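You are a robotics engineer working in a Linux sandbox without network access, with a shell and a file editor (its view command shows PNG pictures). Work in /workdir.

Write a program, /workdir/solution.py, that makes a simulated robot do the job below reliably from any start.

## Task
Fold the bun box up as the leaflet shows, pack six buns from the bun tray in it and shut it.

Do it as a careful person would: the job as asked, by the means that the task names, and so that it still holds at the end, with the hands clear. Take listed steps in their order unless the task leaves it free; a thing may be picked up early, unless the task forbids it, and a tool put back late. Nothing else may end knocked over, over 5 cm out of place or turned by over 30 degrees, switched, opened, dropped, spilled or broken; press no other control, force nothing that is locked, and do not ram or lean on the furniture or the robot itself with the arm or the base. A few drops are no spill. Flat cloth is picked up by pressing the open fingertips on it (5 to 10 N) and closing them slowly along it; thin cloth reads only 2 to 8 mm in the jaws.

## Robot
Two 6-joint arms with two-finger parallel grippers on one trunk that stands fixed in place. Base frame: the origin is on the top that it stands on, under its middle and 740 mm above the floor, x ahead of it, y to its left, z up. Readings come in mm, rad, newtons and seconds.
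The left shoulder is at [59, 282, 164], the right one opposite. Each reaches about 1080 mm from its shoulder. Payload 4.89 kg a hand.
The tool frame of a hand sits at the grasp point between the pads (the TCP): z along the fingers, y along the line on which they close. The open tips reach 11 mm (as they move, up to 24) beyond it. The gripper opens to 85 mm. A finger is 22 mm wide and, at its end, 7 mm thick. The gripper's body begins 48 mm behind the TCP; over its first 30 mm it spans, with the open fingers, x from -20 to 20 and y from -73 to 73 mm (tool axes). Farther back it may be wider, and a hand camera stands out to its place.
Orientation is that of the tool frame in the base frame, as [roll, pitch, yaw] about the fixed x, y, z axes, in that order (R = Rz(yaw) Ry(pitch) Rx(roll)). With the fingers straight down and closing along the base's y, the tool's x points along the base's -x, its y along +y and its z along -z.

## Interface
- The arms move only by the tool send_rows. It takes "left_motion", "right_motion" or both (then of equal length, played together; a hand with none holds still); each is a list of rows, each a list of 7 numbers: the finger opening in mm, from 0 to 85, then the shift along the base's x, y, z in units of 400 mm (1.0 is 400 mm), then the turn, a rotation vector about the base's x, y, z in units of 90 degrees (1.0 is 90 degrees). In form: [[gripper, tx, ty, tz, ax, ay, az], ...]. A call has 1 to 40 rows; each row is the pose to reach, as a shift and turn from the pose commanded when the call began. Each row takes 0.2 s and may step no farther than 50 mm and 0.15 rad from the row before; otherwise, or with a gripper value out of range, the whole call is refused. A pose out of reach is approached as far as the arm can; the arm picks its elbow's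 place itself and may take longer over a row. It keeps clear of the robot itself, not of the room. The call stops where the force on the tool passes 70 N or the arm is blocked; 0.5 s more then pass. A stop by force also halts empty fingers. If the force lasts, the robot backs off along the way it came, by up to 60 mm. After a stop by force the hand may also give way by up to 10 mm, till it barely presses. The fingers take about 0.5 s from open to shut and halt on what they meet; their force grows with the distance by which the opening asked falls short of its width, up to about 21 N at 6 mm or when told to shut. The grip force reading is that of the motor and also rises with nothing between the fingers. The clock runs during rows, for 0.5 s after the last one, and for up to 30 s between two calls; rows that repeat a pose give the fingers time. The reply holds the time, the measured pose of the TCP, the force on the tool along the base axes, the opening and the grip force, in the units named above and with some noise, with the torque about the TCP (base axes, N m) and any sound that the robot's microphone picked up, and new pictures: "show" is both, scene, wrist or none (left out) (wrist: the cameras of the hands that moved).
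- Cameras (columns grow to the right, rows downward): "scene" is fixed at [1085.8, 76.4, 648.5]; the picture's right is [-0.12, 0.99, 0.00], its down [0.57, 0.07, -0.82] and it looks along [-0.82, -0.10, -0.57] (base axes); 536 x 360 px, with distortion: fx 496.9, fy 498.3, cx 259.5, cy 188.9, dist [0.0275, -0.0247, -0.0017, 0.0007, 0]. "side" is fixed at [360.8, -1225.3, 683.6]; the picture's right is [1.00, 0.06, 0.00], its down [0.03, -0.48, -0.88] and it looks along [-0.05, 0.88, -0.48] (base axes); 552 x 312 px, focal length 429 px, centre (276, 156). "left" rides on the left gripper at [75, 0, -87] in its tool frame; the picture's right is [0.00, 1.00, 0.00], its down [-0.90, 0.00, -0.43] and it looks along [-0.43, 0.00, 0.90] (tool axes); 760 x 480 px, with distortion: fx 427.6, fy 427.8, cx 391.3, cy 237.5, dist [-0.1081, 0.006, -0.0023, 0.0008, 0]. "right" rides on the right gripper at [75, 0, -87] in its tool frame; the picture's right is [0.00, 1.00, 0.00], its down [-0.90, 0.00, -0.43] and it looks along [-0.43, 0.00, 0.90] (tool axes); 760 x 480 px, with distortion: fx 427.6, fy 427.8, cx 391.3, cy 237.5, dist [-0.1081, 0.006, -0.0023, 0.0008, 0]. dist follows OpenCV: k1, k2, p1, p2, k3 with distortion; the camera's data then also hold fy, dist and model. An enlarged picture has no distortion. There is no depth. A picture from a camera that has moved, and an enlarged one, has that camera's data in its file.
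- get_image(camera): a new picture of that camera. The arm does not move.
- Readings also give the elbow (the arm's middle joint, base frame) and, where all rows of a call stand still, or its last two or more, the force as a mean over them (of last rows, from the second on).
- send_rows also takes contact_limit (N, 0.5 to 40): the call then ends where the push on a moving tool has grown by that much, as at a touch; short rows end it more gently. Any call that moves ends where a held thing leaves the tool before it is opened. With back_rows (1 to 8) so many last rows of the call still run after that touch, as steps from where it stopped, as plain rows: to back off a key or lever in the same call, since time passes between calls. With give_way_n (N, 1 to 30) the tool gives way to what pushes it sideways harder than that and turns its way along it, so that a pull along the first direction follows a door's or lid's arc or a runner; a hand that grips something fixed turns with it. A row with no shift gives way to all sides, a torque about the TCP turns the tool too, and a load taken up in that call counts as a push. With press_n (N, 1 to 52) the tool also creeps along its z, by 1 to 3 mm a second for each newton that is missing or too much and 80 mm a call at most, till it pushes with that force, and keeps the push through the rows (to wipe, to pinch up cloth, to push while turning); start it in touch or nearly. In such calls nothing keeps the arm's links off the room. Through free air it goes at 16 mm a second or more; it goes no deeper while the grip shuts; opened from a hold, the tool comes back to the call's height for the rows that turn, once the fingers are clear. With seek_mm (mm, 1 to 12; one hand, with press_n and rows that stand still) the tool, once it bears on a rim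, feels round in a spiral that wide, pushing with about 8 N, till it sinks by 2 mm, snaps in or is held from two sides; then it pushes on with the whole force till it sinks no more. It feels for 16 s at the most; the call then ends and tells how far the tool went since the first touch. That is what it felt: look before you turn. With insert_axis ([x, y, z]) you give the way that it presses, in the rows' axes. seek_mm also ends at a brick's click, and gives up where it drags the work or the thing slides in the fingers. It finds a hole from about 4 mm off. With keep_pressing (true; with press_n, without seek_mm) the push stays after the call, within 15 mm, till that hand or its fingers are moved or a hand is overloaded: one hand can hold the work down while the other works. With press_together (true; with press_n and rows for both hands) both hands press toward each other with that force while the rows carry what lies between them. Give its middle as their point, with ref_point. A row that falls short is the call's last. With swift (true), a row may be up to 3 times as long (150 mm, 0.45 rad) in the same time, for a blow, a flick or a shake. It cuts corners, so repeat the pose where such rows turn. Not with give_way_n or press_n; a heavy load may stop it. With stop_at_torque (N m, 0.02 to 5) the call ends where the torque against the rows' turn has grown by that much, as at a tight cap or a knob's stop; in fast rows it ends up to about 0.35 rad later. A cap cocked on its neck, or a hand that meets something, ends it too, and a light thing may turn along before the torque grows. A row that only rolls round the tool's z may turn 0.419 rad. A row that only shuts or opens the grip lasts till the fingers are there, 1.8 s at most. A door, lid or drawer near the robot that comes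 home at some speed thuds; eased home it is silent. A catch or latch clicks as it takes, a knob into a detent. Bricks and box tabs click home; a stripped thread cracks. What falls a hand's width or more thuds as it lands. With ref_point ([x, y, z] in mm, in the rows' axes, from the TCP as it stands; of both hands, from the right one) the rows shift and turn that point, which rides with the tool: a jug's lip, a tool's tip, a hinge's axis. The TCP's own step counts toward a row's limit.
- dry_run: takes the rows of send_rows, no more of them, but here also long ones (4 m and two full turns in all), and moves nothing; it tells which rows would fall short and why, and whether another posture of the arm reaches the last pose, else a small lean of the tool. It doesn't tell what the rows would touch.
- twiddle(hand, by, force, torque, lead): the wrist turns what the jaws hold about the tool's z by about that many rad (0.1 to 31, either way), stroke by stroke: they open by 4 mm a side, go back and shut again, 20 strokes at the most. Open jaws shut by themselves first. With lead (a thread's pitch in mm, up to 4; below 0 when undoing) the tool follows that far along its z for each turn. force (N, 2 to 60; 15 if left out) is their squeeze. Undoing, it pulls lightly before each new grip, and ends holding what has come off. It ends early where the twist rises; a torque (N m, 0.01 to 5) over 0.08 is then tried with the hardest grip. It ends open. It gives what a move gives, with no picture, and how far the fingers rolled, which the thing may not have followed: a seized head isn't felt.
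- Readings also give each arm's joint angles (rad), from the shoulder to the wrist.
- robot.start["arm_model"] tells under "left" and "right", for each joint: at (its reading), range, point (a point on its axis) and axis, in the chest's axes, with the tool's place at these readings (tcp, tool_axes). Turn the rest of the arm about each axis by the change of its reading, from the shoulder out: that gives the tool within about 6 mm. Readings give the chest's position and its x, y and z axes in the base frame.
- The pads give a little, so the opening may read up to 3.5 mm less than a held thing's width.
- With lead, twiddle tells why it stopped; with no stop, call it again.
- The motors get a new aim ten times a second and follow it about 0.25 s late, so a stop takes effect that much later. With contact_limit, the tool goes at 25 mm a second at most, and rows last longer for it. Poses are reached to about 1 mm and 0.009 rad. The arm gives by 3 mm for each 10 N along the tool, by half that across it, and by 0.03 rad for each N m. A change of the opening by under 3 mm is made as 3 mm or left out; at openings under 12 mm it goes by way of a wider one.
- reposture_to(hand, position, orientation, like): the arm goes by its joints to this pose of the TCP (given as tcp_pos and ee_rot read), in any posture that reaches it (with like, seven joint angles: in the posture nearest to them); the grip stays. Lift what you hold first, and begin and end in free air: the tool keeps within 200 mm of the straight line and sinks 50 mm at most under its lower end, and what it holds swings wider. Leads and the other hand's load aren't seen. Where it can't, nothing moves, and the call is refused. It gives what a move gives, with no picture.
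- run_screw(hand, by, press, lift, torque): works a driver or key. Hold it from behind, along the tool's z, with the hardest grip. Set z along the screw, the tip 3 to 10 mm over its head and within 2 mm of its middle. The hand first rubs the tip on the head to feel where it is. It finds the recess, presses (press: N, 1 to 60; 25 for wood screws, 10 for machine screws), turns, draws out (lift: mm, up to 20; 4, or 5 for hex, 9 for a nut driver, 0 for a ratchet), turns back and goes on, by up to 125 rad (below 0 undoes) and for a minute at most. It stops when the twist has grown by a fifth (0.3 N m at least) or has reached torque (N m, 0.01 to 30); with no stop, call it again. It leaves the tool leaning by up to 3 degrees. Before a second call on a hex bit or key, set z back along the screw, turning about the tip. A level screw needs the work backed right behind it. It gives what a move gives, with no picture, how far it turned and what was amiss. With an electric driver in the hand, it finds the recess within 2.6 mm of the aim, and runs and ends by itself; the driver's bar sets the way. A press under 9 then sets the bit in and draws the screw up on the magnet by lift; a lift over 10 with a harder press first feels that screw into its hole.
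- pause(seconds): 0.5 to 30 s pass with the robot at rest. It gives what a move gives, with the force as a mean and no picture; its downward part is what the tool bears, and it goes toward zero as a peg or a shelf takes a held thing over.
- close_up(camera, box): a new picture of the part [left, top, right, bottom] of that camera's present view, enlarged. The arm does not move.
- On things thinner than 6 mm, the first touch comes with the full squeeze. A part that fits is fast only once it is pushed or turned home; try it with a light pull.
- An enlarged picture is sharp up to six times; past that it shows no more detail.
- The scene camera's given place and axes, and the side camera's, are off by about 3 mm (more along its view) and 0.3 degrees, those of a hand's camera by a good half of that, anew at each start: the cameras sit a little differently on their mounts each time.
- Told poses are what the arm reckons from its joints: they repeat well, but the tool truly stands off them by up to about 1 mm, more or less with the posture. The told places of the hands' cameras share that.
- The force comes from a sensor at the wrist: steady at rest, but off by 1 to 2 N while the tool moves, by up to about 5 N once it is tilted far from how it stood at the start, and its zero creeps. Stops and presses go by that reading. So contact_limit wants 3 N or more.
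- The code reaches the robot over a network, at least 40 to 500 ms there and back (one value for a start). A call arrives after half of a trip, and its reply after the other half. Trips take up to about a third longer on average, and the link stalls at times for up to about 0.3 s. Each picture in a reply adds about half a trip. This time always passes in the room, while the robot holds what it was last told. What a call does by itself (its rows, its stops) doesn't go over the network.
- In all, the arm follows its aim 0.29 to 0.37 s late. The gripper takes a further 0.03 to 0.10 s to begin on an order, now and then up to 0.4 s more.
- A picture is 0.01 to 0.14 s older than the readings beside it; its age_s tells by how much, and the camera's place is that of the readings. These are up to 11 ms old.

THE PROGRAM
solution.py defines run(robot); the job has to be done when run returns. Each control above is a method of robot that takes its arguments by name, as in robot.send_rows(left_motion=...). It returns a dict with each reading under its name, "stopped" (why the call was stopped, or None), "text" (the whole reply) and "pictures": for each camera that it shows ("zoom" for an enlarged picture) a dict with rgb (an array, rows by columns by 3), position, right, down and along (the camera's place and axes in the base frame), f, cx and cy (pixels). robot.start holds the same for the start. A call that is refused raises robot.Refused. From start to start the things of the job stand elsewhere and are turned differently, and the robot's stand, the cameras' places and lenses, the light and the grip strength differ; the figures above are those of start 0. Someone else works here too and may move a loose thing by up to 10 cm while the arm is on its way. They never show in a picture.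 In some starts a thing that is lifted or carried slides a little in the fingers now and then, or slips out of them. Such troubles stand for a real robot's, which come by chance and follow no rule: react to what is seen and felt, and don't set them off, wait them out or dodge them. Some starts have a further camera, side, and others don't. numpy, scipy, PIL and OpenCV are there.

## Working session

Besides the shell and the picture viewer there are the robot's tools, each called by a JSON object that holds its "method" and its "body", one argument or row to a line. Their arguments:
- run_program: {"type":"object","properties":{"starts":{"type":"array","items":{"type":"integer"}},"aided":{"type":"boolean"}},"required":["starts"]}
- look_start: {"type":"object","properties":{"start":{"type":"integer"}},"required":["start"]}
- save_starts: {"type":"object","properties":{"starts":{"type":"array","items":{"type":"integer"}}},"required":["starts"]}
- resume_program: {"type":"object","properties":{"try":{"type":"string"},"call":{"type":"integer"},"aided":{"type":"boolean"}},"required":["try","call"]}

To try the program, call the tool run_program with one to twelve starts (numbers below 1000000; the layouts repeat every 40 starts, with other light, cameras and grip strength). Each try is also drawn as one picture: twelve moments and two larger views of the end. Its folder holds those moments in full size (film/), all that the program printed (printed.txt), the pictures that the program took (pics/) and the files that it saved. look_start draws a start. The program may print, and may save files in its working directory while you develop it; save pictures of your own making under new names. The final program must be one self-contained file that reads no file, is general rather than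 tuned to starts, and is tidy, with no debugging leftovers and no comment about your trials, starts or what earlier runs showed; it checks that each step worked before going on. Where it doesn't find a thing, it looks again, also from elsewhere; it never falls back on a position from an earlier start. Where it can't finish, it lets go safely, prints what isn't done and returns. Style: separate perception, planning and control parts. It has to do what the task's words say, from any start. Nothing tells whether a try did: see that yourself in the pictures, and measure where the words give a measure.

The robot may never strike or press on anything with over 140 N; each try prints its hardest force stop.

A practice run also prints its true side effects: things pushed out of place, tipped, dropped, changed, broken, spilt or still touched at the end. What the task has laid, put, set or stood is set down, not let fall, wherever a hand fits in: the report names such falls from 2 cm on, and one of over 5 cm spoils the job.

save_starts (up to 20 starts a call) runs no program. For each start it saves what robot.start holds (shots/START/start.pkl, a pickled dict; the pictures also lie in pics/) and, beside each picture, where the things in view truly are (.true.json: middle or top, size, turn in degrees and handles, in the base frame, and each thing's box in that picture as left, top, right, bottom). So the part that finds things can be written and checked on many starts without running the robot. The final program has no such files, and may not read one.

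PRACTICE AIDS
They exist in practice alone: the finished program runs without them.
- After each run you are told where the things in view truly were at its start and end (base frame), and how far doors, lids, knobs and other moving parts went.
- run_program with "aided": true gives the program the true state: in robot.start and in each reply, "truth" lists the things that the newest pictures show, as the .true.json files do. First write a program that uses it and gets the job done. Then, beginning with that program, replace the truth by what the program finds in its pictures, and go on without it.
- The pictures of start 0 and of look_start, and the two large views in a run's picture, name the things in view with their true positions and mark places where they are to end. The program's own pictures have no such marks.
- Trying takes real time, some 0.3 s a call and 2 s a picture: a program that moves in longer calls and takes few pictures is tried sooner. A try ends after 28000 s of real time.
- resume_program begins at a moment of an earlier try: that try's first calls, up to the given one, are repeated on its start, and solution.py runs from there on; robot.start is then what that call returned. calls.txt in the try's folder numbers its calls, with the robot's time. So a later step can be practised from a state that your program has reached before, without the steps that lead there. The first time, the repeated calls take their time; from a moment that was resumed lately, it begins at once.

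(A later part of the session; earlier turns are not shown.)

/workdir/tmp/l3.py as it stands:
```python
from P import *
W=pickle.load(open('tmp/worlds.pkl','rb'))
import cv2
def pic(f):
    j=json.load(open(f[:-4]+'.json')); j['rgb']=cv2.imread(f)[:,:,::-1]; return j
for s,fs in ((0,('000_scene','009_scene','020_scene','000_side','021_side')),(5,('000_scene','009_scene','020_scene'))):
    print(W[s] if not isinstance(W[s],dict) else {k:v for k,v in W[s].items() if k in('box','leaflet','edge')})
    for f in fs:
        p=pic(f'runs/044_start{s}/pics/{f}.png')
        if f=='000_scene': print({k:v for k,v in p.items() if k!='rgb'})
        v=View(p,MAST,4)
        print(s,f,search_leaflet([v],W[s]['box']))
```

```bash
cd /workdir; echo $PYTHONPATH; python3 tmp/l3.py
```

```text
{'box': array([ 188., -233.,   13.]), 'leaflet': array([-86.9,  92.8,  45.5]), 'edge': array([ 309., -309.,   45.])}
{'position': [1085.8, 76.4, 648.5], 'right': [-0.1209, 0.9927, 0.0], 'down': [0.5654, 0.0688, -0.822], 'along': [-0.8159, -0.0994, -0.5695], 'f': 496.9, 'cx': 259.5, 'cy': 188.9, 'fy': 498.3, 'dist': [0.0275, -0.0247, -0.0017, 0.0007, 0], 'model': 'radial', 'age_s': 0.047}
0 000_scene (array([-131.8,  108.8,   54.5]), np.float64(6.063325266760083))
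0 009_scene (array([405.8,  28.9,   4.5]), np.float64(3.163240542114989))
0 020_scene (array([-143.8,  171.7,   76.5]), np.float64(5.426450349108487))
0 000_side (array([-92.9, 111.8,  40.5]), np.float64(4.509676639102633))
0 021_side (array([-163.8,  111.7,   70.5]), np.float64(4.212312383719102))
{'box': array([ 143., -253.,   41.]), 'leaflet': array([-197.1,  138.6,   39.5]), 'edge': array([ 272., -272.,   45.])}
{'position': [1064.7, -66.1, 646.5], 'right': [0.005, 1.0, 0.0], 'down': [0.5111, -0.0025, -0.8595], 'along': [-0.8595, 0.0043, -0.5111], 'f': 490.4, 'cx': 259.5, 'cy': 188.9, 'fy': 491.8, 'dist': [0.0275, -0.0247, -0.0017, 0.0007, 0], 'model': 'radial', 'age_s': 0.116}
5 000_scene (array([-204.2,  153.4,   43.5]), np.float64(5.481066133193246))Traceback (most recent call last):
  File "/workdir/tmp/l3.py", line 9, in <module>
    p=pic(f'runs/044_start{s}/pics/{f}.png')
  File "/workdir/tmp/l3.py", line 5, in pic
    j=json.load(open(f[:-4]+'.json')); j['rgb']=cv2.imread(f)[:,:,::-1]; return j
                ~~~~^^^^^^^^^^^^^^^^
FileNotFoundError: [Errno 2] No such file or directory: 'runs/044_start5/pics/009_scene.json'
```

```bash
cd /workdir
cat dev/lib.py dev/ops.py dev/ops2.py
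```

```text
import time,builtins
_t0=time.time()
_log=open('log.txt','w')
def print(*a): builtins.print(*a,file=_log,flush=True)
import numpy as np
import cv2
from scipy.spatial.transform import Rotation as Rot

def unit(v):
    v=np.asarray(v,float); return v/np.linalg.norm(v)
def rotv(axis,deg):
    return Rot.from_rotvec(unit(axis)*np.radians(deg)).as_matrix()
def tool(z,y):
    z=unit(z); y=np.asarray(y,float); y=unit(y-z*(y@z)); return np.column_stack([np.cross(y,z),y,z])
DOWN=np.array([0,0,-1.]); UP=-DOWN

class Bot:
    def __init__(s,robot):
        s.r=robot; s.last=robot.start; s.grip={}; s.cmd={}
        for h in('left','right'):
            s.grip[h]=min(85,max(0,s.last[h+'_finger_gap'])); s.cmd[h]=s.pose(h)
    def pose(s,h):
        return np.array(s.last[h+'_tcp_pos'],float),Rot.from_euler('xyz',s.last[h+'_ee_rot']).as_matrix()
    def force(s,h): return np.array(s.last[h+'_force'])
    def sync(s,h): s.cmd[h]=s.pose(h)
    def interp(s,h,way,step,turn):
        p0,R0=s.cmd[h]; g0=s.grip[h]; out=[]
        for w in way:
            p,R,g=(list(w)+[None,None])[:3]
            p=p0 if p is None else np.asarray(p,float); R=R0 if R is None else R; g=g0 if g is None else g
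            rv=Rot.from_matrix(R@R0.T).as_rotvec()
            n=max(1,int(np.ceil(max(np.linalg.norm(p-p0)/step,np.linalg.norm(rv)/turn)-1e-6)))
            for i in range(1,n+1):
                out.append((p0+(p-p0)*i/n,Rot.from_rotvec(rv*i/n).as_matrix()@R0,g))
            p0,R0,g0=p,R,g
        return out
    def rows(s,h,pts):
        p0,R0=s.cmd[h]
        return [[float(g)]+list(map(float,(p-p0)/400))+list(map(float,Rot.from_matrix(R@R0.T).as_rotvec()/(np.pi/2))) for p,R,g in pts]
    def go(s,left=None,right=None,step=45,turn=0.14,tag='',free=0,**kw):
        paths={h:s.interp(h,w,step,turn) for h,w in(('left',left),('right',right)) if w}
        n=max(len(v) for v in paths.values())
        for v in paths.values(): v+= [v[-1]]*(n-len(v))
        i=0
        while i<n:
            m=min(40,n-i)
            for h,v in paths.items():
                for j in range(1,m):
                    if Rot.from_matrix(v[i+j][1]@s.cmd[h][1].T).magnitude()>2.6: m=j;break
            k=dict(kw)
            if i+m<n: k.pop('show',None)
            s.last=r=s.r.send_rows(**{h+'_motion':s.rows(h,v[i:i+m]) for h,v in paths.items()},**k)
            for h,v in paths.items():
                s.cmd[h]=v[i+m-1][:2]; s.grip[h]=v[i+m-1][2]
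                if r['stopped'] or 'out of reach' in r['text'] or 'press_n' in kw or 'give_way_n' in kw: s.sync(h)
                elif free:
                    p,R=s.pose(h); s.cmd[h]=(s.cmd[h][0]+free*(p-s.cmd[h][0]),s.cmd[h][1] if free<1 else R)
            i+=m
            if r['stopped']: break
        for h in paths: s.say(h,tag,paths[h][-1])
        return r
    def mv(s,h,*way,**kw): return s.go(**{h:list(way)},**kw)
    def say(s,h,tag='',goal=None):
        r=s.last;p,R=s.pose(h)
        e='' if goal is None else f"err {np.round(p-goal[0],1)} {np.degrees(Rot.from_matrix(R@goal[1].T).magnitude()):.1f}deg"
        extra=[l for l in r['text'].split('\n') if not l.startswith(('left_','right_','chest','clock','left joints','right joints','stops so far'))]
        print(f"[{r['clock']:.0f}|{time.time()-_t0:.0f}] {tag} {h[0]} p{np.round(p,1)} {e} F{r[h+'_force']} O{r[('left' if h=='right' else 'right')+'_force']} gap {r[h+'_finger_gap']}/{r[h+'_finger_force']}",(r['stopped'] or '')[:90],' | '.join(l for l in extra if l!=r['stopped'])[:300])
def truth(r,name):
    for t in r.get('truth',[]):
        if t['name']==name: return t
def angles(r,tag=''):
    T=r.get('truth',[])
    b=truth(r,'bun box')
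    print('   T',tag,b and (b['centre'],b['yaw'],b['tilt']),{t['name'][8:]:t['now'] for t in T if 'now' in t and t['name'].startswith('bun box') and abs(t['now'])>0.15})
class Frame:
    def __init__(s,c,yaw):
        a=np.radians(yaw); s.o=np.array([c[0],c[1],0.]); s.yaw=yaw
        s.R=np.array([[np.cos(a),-np.sin(a),0],[np.sin(a),np.cos(a),0],[0,0,1]]); s.x,s.y=s.R[:,0],s.R[:,1]
    def P(s,x,y,z): return s.o+s.R@np.array([x,y,z],float)
    def V(s,x,y,z): return s.R@np.array([x,y,z],float)
    def loc(s,p): return s.R.T@(np.asarray(p)-s.o)
def look(b,cam='scene'):
    r=b.r.get_image(camera=cam); angles(r,cam); return r
sd,cd=lambda a:np.sin(np.radians(a)),lambda a:np.cos(np.radians(a))
TIP=24.
def frame(b,cam='scene'):
    r=look(b,cam); t=truth(r,'bun box'); return Frame(t['centre'],t['yaw'])
def nearest(b,h,R):
    R2=R@rotv([0,0,1],180); c=tool(DOWN,[0,1,0])
    return R if np.trace(R@c.T)>=np.trace(R2@c.T) else R2
def tip(p,R,g=0): return (p-R[:,2]*TIP,R,g)
def travel(b,h,p,R,g=0,z=125):
    q=b.cmd[h][0]
    t=tip(p,R,g)[0]
    q1=np.r_[q[:2],max(q[2],z)]
    b.mv(h,(q1,),*swing(h,q1,b.cmd[h][1],np.r_[t[:2],max(t[2],z)],R,g),(t+UP*8,),(t,),free=1,tag='travel')
def hold(b,h,p,R,n=25):
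    travel(b,h,p+UP*6,R)
    b.mv(h,*[(None,)]*4,press_n=n,keep_pressing=True,tag='hold')
def lift(b,h,z=125,d=(0,0,0)):
    q=b.cmd[h][0]
    b.mv(h,(q+UP*8,),(np.r_[q[:2],max(z,q[2])],),(np.r_[q[:2],max(z,q[2])]+d,),free=1,tag='lift')
def find_edge(b,h,edge,out,R,half):
    """returns the leading lower corner of the finger at touch with the edge"""
    o=R[:,2]*TIP-out*half
    travel(b,h,edge+out*(half+7)+UP*4,R)
    b.mv(h,(edge+out*7-UP*2.5-o,),contact_limit=3,step=3,tag='table')
    p=b.pose(h)[0]
    b.mv(h,(p-out*16,),contact_limit=4,step=2,tag='edge')
    c=b.pose(h)[0]+o; c[2]=p[2]+o[2]
    print('   edge found',(c-edge)@out,c[2])
    return c,o
def side(b,F,sg,h,peak=146,narrow=True,dwell=10):
    out=F.x*sg
    R=nearest(b,h,tool(DOWN,F.y if narrow else F.x)); half=11 if narrow else 7
    c,o=find_edge(b,h,F.P(sg*150,0,0),out,R,half)
    H=c-out*50.5+UP*1.3
    pre=2.5
    def pt(a,r): return H+r*(out*cd(a)+UP*sd(a))+1.3*(out*sd(a)-UP*cd(a))-o
    way=[(pt(0,50.5-pre),),(None,)]+[(pt(a,50.5-pre-min(a,90)/90*1.0),) for a in np.r_[4,8,np.linspace(14,peak,23)]]
    b.mv(h,*way,(None,),step=6,tag='arc',show='scene');angles(b.last)
    if dwell: b.r.pause(seconds=dwell)
    b.mv(h,(pt(peak,47)+UP*30,),step=6);lift(b,h)
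def ear(b,F,sx,sy,h,peak=155,dwell=10,stops=(),a0=-35):
    H=F.P(sx*99,sy*71,0); u=F.y*sy; v=-F.x*sx
    def pt(a,r=38,z=9):
        d=u*cd(a)+v*sd(a); n=u*sd(a)-v*cd(a)
        z_=unit(DOWN-n*0.1); am=np.clip(a,-20,90); x=(u*sd(am)-v*cd(am))*sgn; R=tool(z_,np.cross(z_,x))
        return tip(H+d*r+n*(1.5+11*abs(n@R[:,0])+7*abs(n@R[:,1]))+UP*z,R)
    for sgn in(-1,1):
        if ok6(h,[pt(a) for a in range(a0,160,20)]): break
    p,R,_=pt(a0)
    travel(b,h,p+R[:,2]*TIP,R)
    for a1 in list(stops)+[peak]:
        b.mv(h,*[pt(a) for a in np.linspace(a0,a1,int((a1-a0)/7.5)+2)[1:]],(None,),(None,),step=9,tag=f'ear {a1}',show='scene');angles(b.last); a0=a1
    if dwell: b.r.pause(seconds=dwell)
    b.mv(h,*[pt(a) for a in np.linspace(peak,70,7)],(pt(70)[0]+UP*60,),step=15,show='scene');angles(b.last,f'rel {peak} {dwell}')

def reach(g): return 24+57.15*(np.sqrt(1-(g/114.3-.0924)**2)-.9957)
def front(b,F,h):
    pass
def front(b,F,h):
    out=-F.y
    for R in(tool(DOWN,F.y),tool(DOWN,-F.y)):
        if ok6(h,[(F.P(0,y,50),R) for y in(-200,-100,0)]) and R[:,0]@F.x*(1 if h=='left' else -1)>0: break
    c,o=find_edge(b,h,F.P(0,-182,0),out,R,7)
    y0=F.loc(c)[1]+182; print('y0',y0)
    def at(y,z,g=0,off=7):   # lower corner of the box-side finger
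        return (F.P(0,y0+y-off-g/2,z+reach(g)),R,g)
    pre=2.5
    def A(a,r): return (-74-r*cd(a)-1.3*sd(a),1.3+r*sd(a)-1.3*cd(a))
    b.mv(h,at(*A(0,108-pre)),(None,),*[at(*A(a,108-pre-a/90*2)) for a in np.r_[2,4,np.linspace(7,45,10)]],(None,),step=9,tag='A45',show='scene');angles(b.last)
    b.mv(h,*[at(*A(a,108-pre-a/90*2)) for a in np.linspace(50,90,9)],(None,),step=12,tag='A90',show='scene');angles(b.last)
    def B(a,r): return (-74+r*sd(a)-1.5*cd(a),52.5+r*cd(a)+1.5*sd(a))
    b.mv(h,*[at(*B(a,52-a/90*4)) for a in np.linspace(8,45,6)],(None,),step=12,tag='B45',show='scene');angles(b.last)
    b.mv(h,*[at(*B(a,52-a/90*4)) for a in np.linspace(52,80,5)],(None,),step=12,tag='B80',show='scene');angles(b.last)
    y,z=B(80,48.4)
    b.mv(h,*[at(y,z,g) for g in(12,22,32,42,46,46)],tag='open',show='scene');angles(b.last)
    for z,g in((50,46),(42,42),(34,36),(28,28),(24,20),(22,14),(20,0)):
        gg=max(g,10)
        b.mv(h,(F.P(0,y0-76+gg/2,z+reach(gg)),R,g),(None,),step=4,tag=f'down {z} {g}',show='scene');angles(b.last)
        if b.force(h)[2]>30: break
    b.mv(h,(None,None,35),(None,),show='scene');angles(b.last)
    lift(b,h); look(b)

def holder(b,F,h,x,y,away,n=25):
    z=unit(DOWN-unit(away)*0.15); p=F.P(x,y,0)
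    Rs=[tool(z,F.y),tool(z,-F.y)]; Rs.sort(key=lambda R:-R[:,0]@away)
    hold(b,h,p,[R for R in Rs if abs(j6(h,p,R))<165][0],n)
def pick6(h,p,Rs,pref):
    Rs=sorted(Rs,key=lambda R:-R[:,0]@pref)
    return [R for R in Rs if abs(j6(h,p,R))<160][0]
def fold(b,h,H0,out,rad,peak,cam,dwell=10,narrow=True):
    along=np.cross(UP,out); y=along if narrow else out
    R=pick6(h,H0,[tool(DOWN,y),tool(DOWN,-y)],cam); half=11 if narrow else 7
    c,o=find_edge(b,h,H0+out*rad,out,R,half)
    H=c-out*rad+UP*1.3
    pre=2.5
    def pt(a,r): return H+r*(out*cd(a)+UP*sd(a))+1.3*(out*sd(a)-UP*cd(a))-o
    way=[(pt(0,rad-pre),),(None,)]+[(pt(a,rad-pre-min(a,90)/90*1.0),) for a in np.r_[4,8,np.linspace(14,peak,23)]]
    b.mv(h,*way,(None,),step=6,tag='arc',show='scene');angles(b.last)
    if dwell: b.r.pause(seconds=dwell)
    b.mv(h,*[(pt(a,rad-3),) for a in np.linspace(peak,100,6)],(pt(100,rad+10),),step=12);lift(b,h)
def drag(b,F,h,at,F2,n=12,g=60):
    R=pick6(h,F.P(*at,0),[tool(DOWN,F.x),tool(DOWN,-F.x)],F.y)
    travel(b,h,F.P(*at,7-24+reach(g)),R,g)
    b.mv(h,*[(None,)]*4,press_n=n,tag='press')
    p,R=b.cmd[h]; T=F2.R@F.R.T
    b.mv(h,(F2.o+T@(p-F.o),T@R),step=12,turn=.07,press_n=n,tag='drag')
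    lift(b,h)
def carry(b,F,h,F2,at=(0,-70.5),axis='y'):
    a=F.y if axis=='y' else F.x
    R=pick6(h,F.P(*at,0),[tool(DOWN,a),tool(DOWN,-a)],-F.x)
    travel(b,h,F.P(*at,28),R,36)
    b.mv(h,(None,None,0),(None,),tag='grip')
    p,R=b.cmd[h]; T=F2.R@F.R.T
    b.mv(h,(F2.o+T@(p-F.o),T@R),step=15,turn=.07,tag='carry')
    b.mv(h,(None,None,36));lift(b,h)
def back(b,F,h,x):
    R=pick6(h,F.P(x,263,0),[tool(DOWN,F.y),tool(DOWN,-F.y)],F.x*np.sign(x))
    R=pick6(h,F.P(x,263,0),[tool(DOWN,F.x),tool(DOWN,-F.x)],F.y) if 0 else R
    c,o=find_edge(b,h,F.P(x,264.5,0),F.y,R,7)
    H=F.P(x,74,1.3); rad=(c-H)@F.y; print('rad',rad)
    def pt(a,r): return H+r*(F.y*cd(a)+UP*sd(a))+1.3*(F.y*sd(a)-UP*cd(a))-o
    b.mv(h,(pt(0,rad-1.5),),(None,),*[(pt(a,rad-1.5-a/60),) for a in np.r_[1,2,np.linspace(4,45,12)]],(None,),step=15,tag='b45',show='scene');angles(b.last)
    b.mv(h,*[(pt(a,rad-1.5-a/60),) for a in np.linspace(49,100,13)],(None,),step=15,tag='b100',show='scene');angles(b.last)
    b.r.pause(seconds=10)
    b.mv(h,*[(pt(a,rad-3),) for a in np.linspace(96,45,12)],(pt(45,rad+15),),step=20,tag='rel',show='scene');angles(b.last)
def both(b,tag=''):
    T={}
    for cam in('scene','side'):
        r=b.r.get_image(camera=cam)
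        for t in r.get('truth',[]): T[t['name']]=t
    x=T.get('bun box')
    print('   T',tag,x and (x['centre'],x['yaw'],x['tilt']),{k[8:]:t['now'] for k,t in T.items() if 'now' in t and ('lid' in k or 'back' in k)})
def lidpose(F,x,be,ph,r,lean,R0,gap=0):
    th=be+ph; R=rotv(F.x,-lean)@R0
    n=F.V(0,sd(th),-cd(th))
    P=F.P(x,74+50.5*cd(be)+r*cd(th),1.5+50.5*sd(be)+r*sd(th))
    return tip(P+n*(1.5+gap+11*abs(n@R[:,0])+7*abs(n@R[:,1])),R)
def holder2(b,F,h,x,y,away,tilt,n=25):
    away=unit(away); z=unit(DOWN-away*np.tan(tilt)); p=F.P(x,y,0)
    R=tool(z,np.cross(z,away))
    hold(b,h,p,R,n)
def raise_back(b,F,h,x=-10):
    R=pick6(h,F.P(x,263,0),[tool(DOWN,F.x),tool(DOWN,-F.x)],F.y)
    o=R[:,2]*TIP-F.y*11
    travel(b,h,F.P(x,300+11,4),R)
    b.mv(h,(F.P(x,272,1.5)-o,),(F.P(x,271,.4)-o,),step=6,tag='bend')
    b.mv(h,(F.P(x,255,.4)-o,),contact_limit=4,step=2,tag='edge')
    c=b.pose(h)[0]+o
    H=F.P(x,74,1.3); rad=(c-H)@F.y; print('rad',rad)
    def pt(a,r):
        t=np.interp(a,[0,10,45],[0,0,20]); Rt=rotv(F.x,-t)@R
        o=Rt[:,2]*TIP-(rotv(F.x,-t)@F.y)*11
        return (H+r*(F.y*cd(a)+UP*sd(a))+1.3*(F.y*sd(a)-UP*cd(a))-o,Rt)
    b.mv(h,pt(0,rad-2),(None,),*[pt(a,rad-2-a/30) for a in np.r_[1,2,np.linspace(4,106,27)]],(None,),step=15,tag='b106');both(b)
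    b.r.pause(seconds=10)
    b.mv(h,*[pt(a,rad-5) for a in np.linspace(102,50,14)],pt(50,rad+15),step=20,tag='rel');both(b)
    lift(b,h,z=260)
def pack(b,F,h,pairs):
    for p,(x,y) in pairs:
        p=np.r_[p,0.]
        d=F.V(1,1,0) if x*y<=0 else F.V(1,-1,0)
        R=pick6(h,p,[tool(DOWN,d),tool(DOWN,-d)],np.array([-1.,0,0]))
        q=np.r_[p[:2],12+reach(52)]
        via=F.P(130,-40,130)
        b.mv(h,(via,),*swing(h,via,b.cmd[h][1],q+UP*100,R,70),(q,),(None,None,46),(None,),(None,),tag='above')
        t=F.P(x,y,12+reach(52)+.5)
        b.mv(h,(q+UP*90,),(via,),(np.r_[t[:2],q[2]+80],),(t+UP*10,),step=30,tag='over');b.mv(h,(t,),step=5,tag='set')
        b.mv(h,(None,None,57),(None,),(t+UP*100,),tag='open')
```

```bash
cd /workdir; for f in e7 e8 e9 e21 e22 e23 s1; do echo "## $f"; cat dev/$f.py; done; cat tmp/p1.py; cat dev/log.py; cat mk
```

```text
## e7
def run(robot):
    b=Bot(robot)
    t=truth(robot.start,'bun box'); F=Frame(t['centre'],t['yaw'])
    b.mv('right',(F.P(-170,0,200),))
    holder(b,F,'left',55,0,F.x)
    side(b,F,-1,'right',160,dwell=10)
    F=frame(b)
    lift(b,'left',d=F.x*100)
    holder(b,F,'right',-50,0,-F.x)
    side(b,F,1,'left',160,dwell=10)
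    F=frame(b)
    ear(b,F,1,-1,'left',144,a0=-62,stops=(0,60)); lift(b,'left')
    ear(b,F,1,1,'left',144,a0=-62); lift(b,'left',d=F.x*60)
    lift(b,'right',d=-F.x*100)
    F=frame(b)
    holder(b,F,'left',45,0,F.x)
    ear(b,F,-1,-1,'right',144,a0=-62); lift(b,'right')
    ear(b,F,-1,1,'right',144,a0=-62); lift(b,'right',d=-F.x*80)
    lift(b,'left',d=F.V(60,-150,0))
    F=frame(b)
    holder(b,F,'right',-30,25,F.V(-1,1,0))
    F=frame(b)
    front(b,F,'left')
## e8
def run(robot):
    b=Bot(robot); h='left'
    F=frame(b); R=b.pose(h)[1]; R=tool(DOWN,F.y*np.sign(R[:,1]@F.y))
    def at(th,r=38,yo=-76.,dz=0,g=None):
        y=-67+r*cd(th)+1.5*sd(th); z=52.5-r*sd(th)+1.5*cd(th); gg=y-yo
        return (F.P(0,(y+yo)/2,z+dz+reach(gg)),R,gg if g is None else g)
    def do(tag,*way):
        for _ in range(4):
            b.mv(h,*way,(None,),step=4,tag=tag,show='scene')
            if not b.last['stopped'] or 'left the tool' not in b.last['stopped']: break
            way=way[-1:]
        angles(b.last)
    do('-5',at(-5,yo=-82))
    do('45',at(5,yo=-82),at(12,39,yo=-81),at(20,40,yo=-79),at(30,42,yo=-77),at(38,43),at(45,44))
    do('62',at(54,46),at(62,48),at(66,50))
    def low(z,g,y=-65): return (F.P(0,y,z+reach(16)),R,g)
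    do('low',low(4.5,26,-63.5))
    do('shut',low(4.5,0,-66),(None,),(None,))
    for z,y in((7,-68),(10,-69),(13,-70),(16,-70)):
        do(f'up{z}',low(z,0,y),(None,),(None,))
        if b.last[h+'_finger_gap']<11: break
    do('down',low(4.5,0,-70.5),(None,),(None,))
    do('open',(None,None,25))
## e9
def run(robot):
    b=Bot(robot); h='left'
    F=frame(b)
    lift(b,h,z=100); R=b.cmd[h][1]
    travel(b,h,F.P(0,-70.5,60),R,z=100)
    b.mv(h,*[(None,)]*5,press_n=20,tag='seat',show='scene');angles(b.last)
    lift(b,h,d=F.x*150); F=frame(b)
    lift(b,'right')
    drag(b,F,'right',(0,0),Frame(F.o+[50,20,0],F.yaw+15)); F=frame(b)
    lift(b,'right',d=-F.x*100)
    holder(b,F,'left',55,175,F.V(1,-1,0))
    F=frame(b)
    fold(b,'right',F.P(-55,263,0),F.y,43.5,160,-F.x,narrow=False); F=frame(b)
    fold(b,'right',F.P(-95,205,0),-F.x,44,155,-F.x); F=frame(b)
    lift(b,'left',d=F.V(50,-50,0))
    holder(b,F,'right',-50,200,F.V(-1,0,0))
    fold(b,'left',F.P(95,205,0),F.x,44,155,F.x); F=frame(b)
## e21
def run(robot):
    b=Bot(robot)
    F=frame(b)
    lift(b,'right',d=F.V(-100,-100,0)); lift(b,'left')
    carry(b,F,'left',Frame([420,-80],86)); F=frame(b)
    holder2(b,F,'left',8,158,F.V(.3,-1,0),.35)
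    F=frame(b)
    fold(b,'right',F.P(-12,263,0),F.y,42,106,F.y,dwell=0,narrow=True); F=frame(b)
    lift(b,'left')
    R=pick6('left',F.P(0,-70,0),[tool(DOWN,F.y),tool(DOWN,-F.y)],F.x)
    travel(b,'left',F.P(10,-70.5,28),R,36)
    b.mv('left',(None,None,0),(None,),tag='grip')
    F=frame(b)
    raise_back(b,F,'right')
    b.mv('left',(b.cmd['left'][0]+[-50,-10,0],),step=15)
    b.mv('left',(None,None,40));lift(b,'left',z=150)
    b.mv('right',(np.array([420,-350,260.]),))
    F=frame(b)
    pack(b,F,'left',[((176,140),(-60,36)),((261,168),(0,36)),((347,195),(60,36)),((320,281),(0,-20))])
    b.mv('left',(F.P(200,-120,150),None,0));both(b)
## e22
def run(robot):
    b=Bot(robot); h='right'; k='left'
    F=frame(b)
    R=pick6(h,F.P(0,0,0),[tool(DOWN,F.y),tool(DOWN,-F.y)],-F.x)
    def A(be,th,r,g,back=0):
        y=74+50.5*cd(be)+r*cd(th)+1.5*sd(th)+back; z=1.5+50.5*sd(be)+r*sd(th)-1.5*cd(th)
        return (F.P(0,y-g/2,z+reach(g)),R,g)
    def B(y,z,g): return (F.P(0,y+g/2,z+reach(g)),R,g)
    b.mv(k,(F.P(260,100,200),))
    p=A(42,51,122,85,28)[0]
    b.mv(h,(b.cmd[h][0]+UP*10,),*swing(h,*b.cmd[h],np.r_[p[:2],270],R,85),(p,),tag='behind');both(b)
    K=[(42,51,122,85),(74,93,125,85),(90,112,125,85),(90,140,115,85),(90,150,92,85)]
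    for k0,k1 in zip(K,K[1:]):
        n=max(2,int(k1[1]-k0[1])//3+1)
        b.mv(h,*[A(*q[:3],k1[3]) for q in np.linspace(k0,k1,n+1)[1:]],(None,),step=10,tag=str(k1))
    both(b); F0=F; F=frame(b)
    z=unit(DOWN-F.y*np.tan(.5)); Rk=pick6(k,F.P(0,80,0),[tool(z,F.y),tool(z,-F.y)],F.x)
    t=tip(F.P(0,75.5+7+25,44),Rk)
    b.mv(k,*swing(k,*b.cmd[k],t[0]+F.x*200+UP*60,Rk,0),(t[0]+F.x*120+UP*20,),t,tag='back')
    b.mv(k,(t[0]-F.y*18,),step=6)
    b.mv(k,(t[0]-F.y*26,),step=2,contact_limit=3,tag='stop');both(b)
    for y,z,g in((-85,94,85),(-75,88,85),(-68,84,80),(-62,82,75),(-57,80,70),(-57,76,70),(-58,72,70),(-60,69,70)):
        b.mv(h,B(y,z,g),(None,),step=2,tag=f'B {y} {z} {g}');both(b)
        if b.force(h)[2]>25: return
    for y,z,g in((-68,66,78),(-75,62,85),(-90,59,85),(-110,56,85),(-115,53,85)):
        b.mv(h,B(y,z,g),(None,),step=2,tag=f'B {y} {z} {g}');both(b)
        if b.force(h)[2]>15: break
    b.r.pause(seconds=12);both(b)
    b.mv(h,(b.cmd[h][0]+UP*12,),step=3);both(b)
    b.mv(k,(b.cmd[k][0]+F.y*15,),step=3);both(b)
    lift(b,h,z=230);both(b); b.r.pause(seconds=30);both(b);look(b,h)
## e23
def run(robot):
    b=Bot(robot); h='right'; k='left'
    F=frame(b)
    R=pick6(h,F.P(0,0,0),[tool(DOWN,F.y),tool(DOWN,-F.y)],-F.x)
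    def A(be,th,r,g,back=0):
        y=74+50.5*cd(be)+r*cd(th)+1.5*sd(th)+back; z=1.5+50.5*sd(be)+r*sd(th)-1.5*cd(th)
        return (F.P(0,y-g/2,z+reach(g)),R,g)
    def B(y,z,g): return (F.P(0,y+g/2,z+reach(g)),R,g)
    b.mv(h,*[A(90,t,120,85) for t in(142,146,150,154,158,160)],(None,),step=8,tag='down');both(b)
    F=frame(b)
    z=unit(DOWN-F.y*np.tan(.5)); Rk=pick6(k,F.P(0,80,0),[tool(z,F.y),tool(z,-F.y)],F.x)
    t=tip(F.P(0,75.5+7+25,44),Rk)
    b.mv(k,*swing(k,*b.cmd[k],t[0]+F.x*200+UP*60,Rk,0),(t[0]+F.x*120+UP*20,),t,tag='back')
    b.mv(k,(t[0]-F.y*18,),step=6)
    b.mv(k,(t[0]-F.y*27,),step=2,contact_limit=3,tag='stop');both(b)
    for y,z,g in((-105,88,85),(-88,82,85),(-78,79,85),(-68,77,85),(-57,74,85),(-58,71,85),(-61,68,85),(-64,65,85),(-68,63,85)):
        b.mv(h,B(y,z,g),(None,),step=2,tag=f'B {y} {z} {g}');both(b)
        if b.force(h)[2]>15: return
    for y,z,g in((-80,62,85),(-100,60,85),(-115,56,85),(-115,52,85)):
        b.mv(h,B(y,z,g),(None,),step=3,tag=f'B {y} {z} {g}');both(b)
        if b.force(h)[2]>15: break
    b.r.pause(seconds=12);both(b)
    b.mv(h,(b.cmd[h][0]+UP*12,),step=3);both(b)
    b.mv(k,(b.cmd[k][0]+F.y*15,),step=3);both(b)
    lift(b,h,z=230);both(b); b.r.pause(seconds=30);both(b);look(b,h)
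## s1
def glance(hand, pose, tilt, toward):
    wrist = pose.p - WRIST_TO_TCP * pose.R[:, 2]
    way = unit((toward - wrist) * vec(1, 1, 0))
    z = way * sin(tilt) + DOWN * cos(tilt)
    return Pose(wrist + WRIST_TO_TCP * z, tool_axes(z, np.cross(z, way)), pose.gap)
def run(robot):
    r = robot.start
    get = lambda h: Pose(vec(*r[h+'_tcp_pos']), Rotation.from_euler('xyz', r[h+'_ee_rot']).as_matrix(), 85.)
    P0 = {h: get(h) for h in HANDS}; D = [r]
    for tilt in (26, 58):
        rows = {}
        for h in HANDS:
            a = get(h); b = glance(h, P0[h], tilt, vec(50, 100*SIDE[h], 0))
            A = Arm(h, b); print(h, tilt, b.p, A.own_margin(), A.lean, A.roll)
            rv = Rotation.from_matrix(b.R @ a.R.T).as_rotvec()
            rows[h+'_motion'] = [[85., *map(float, (b.p-a.p)*t/400), *map(float, rv*t/(np.pi/2))] for t in np.linspace(0, 1, 13)[1:]]
        r = robot.send_rows(**rows, show='both'); print(r['stopped'], r['text'][-300:] if 'reach' in r['text'] else '')
        D.append(r)
    D.append(robot.get_image(camera='side'))
    pickle.dump(D, open('survey.pkl', 'wb'))
from P import *
W=pickle.load(open('/workdir/tmp/worlds.pkl','rb'))
STAGES=[['left wall','right wall'],[f'{s} {e} ear' for s in SIDES for e in ENDS],['front'],['left wing','right wing','flap'],['back'],['lid']]
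cache={}
def step_of(n,f):
    k=(n,tuple(sorted(f.items())))
    if k not in cache: cache[k]=make_step(n,f)
    return cache[k]
def short(n): return ''.join(w[0] for w in n.split())+(n[-3] if 'wing' in n else n[1] if ' ' not in n else '')
for i in map(int,sys.argv[1:]):
    w=W[i];room=Room(w['edge'],w['leaflet'],w['tray'],list(to_world(w['tray'],TRAY_PLACES)));spot=w['box'];folds={};rnd=np.random.default_rng(0);t=time.time();out=[]
    try:
        for st in STAGES:
            todo=list(st)
            while todo:
                c,m=plan_step(room,spot,folds,[step_of(n,folds) for n in todo],rnd)
                if m: spot=m.path[-1];out.append(f"->{(m.hand or 'd')[0]}{spot.round().astype(int)}")
                lean=np.degrees(np.arccos(-c.work.poses.R[1][2,2]))
                out.append(f"{short(c.step.name)}:{c.hand[0]}{c.cost:.0f}{'t' if lean>10 else ''}")
                folds=c.step.after;todo.remove(c.step.name)
    except Trouble as e: out.append('FAIL '+str(e))
    print(i,w['box'].astype(int),' '.join(out),f'{time.time()-t:.0f}s',flush=True)
import time, builtins, pickle
_t0 = time.time()
_log = open('log.txt', 'w')
def print(*a): builtins.print(*a, file=_log, flush=True)
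np.set_printoptions(precision=1, suppress=True, linewidth=200)
#!/bin/bash
cd /workdir; cat "$@" > solution.py; python3 -m py_compile solution.py
```

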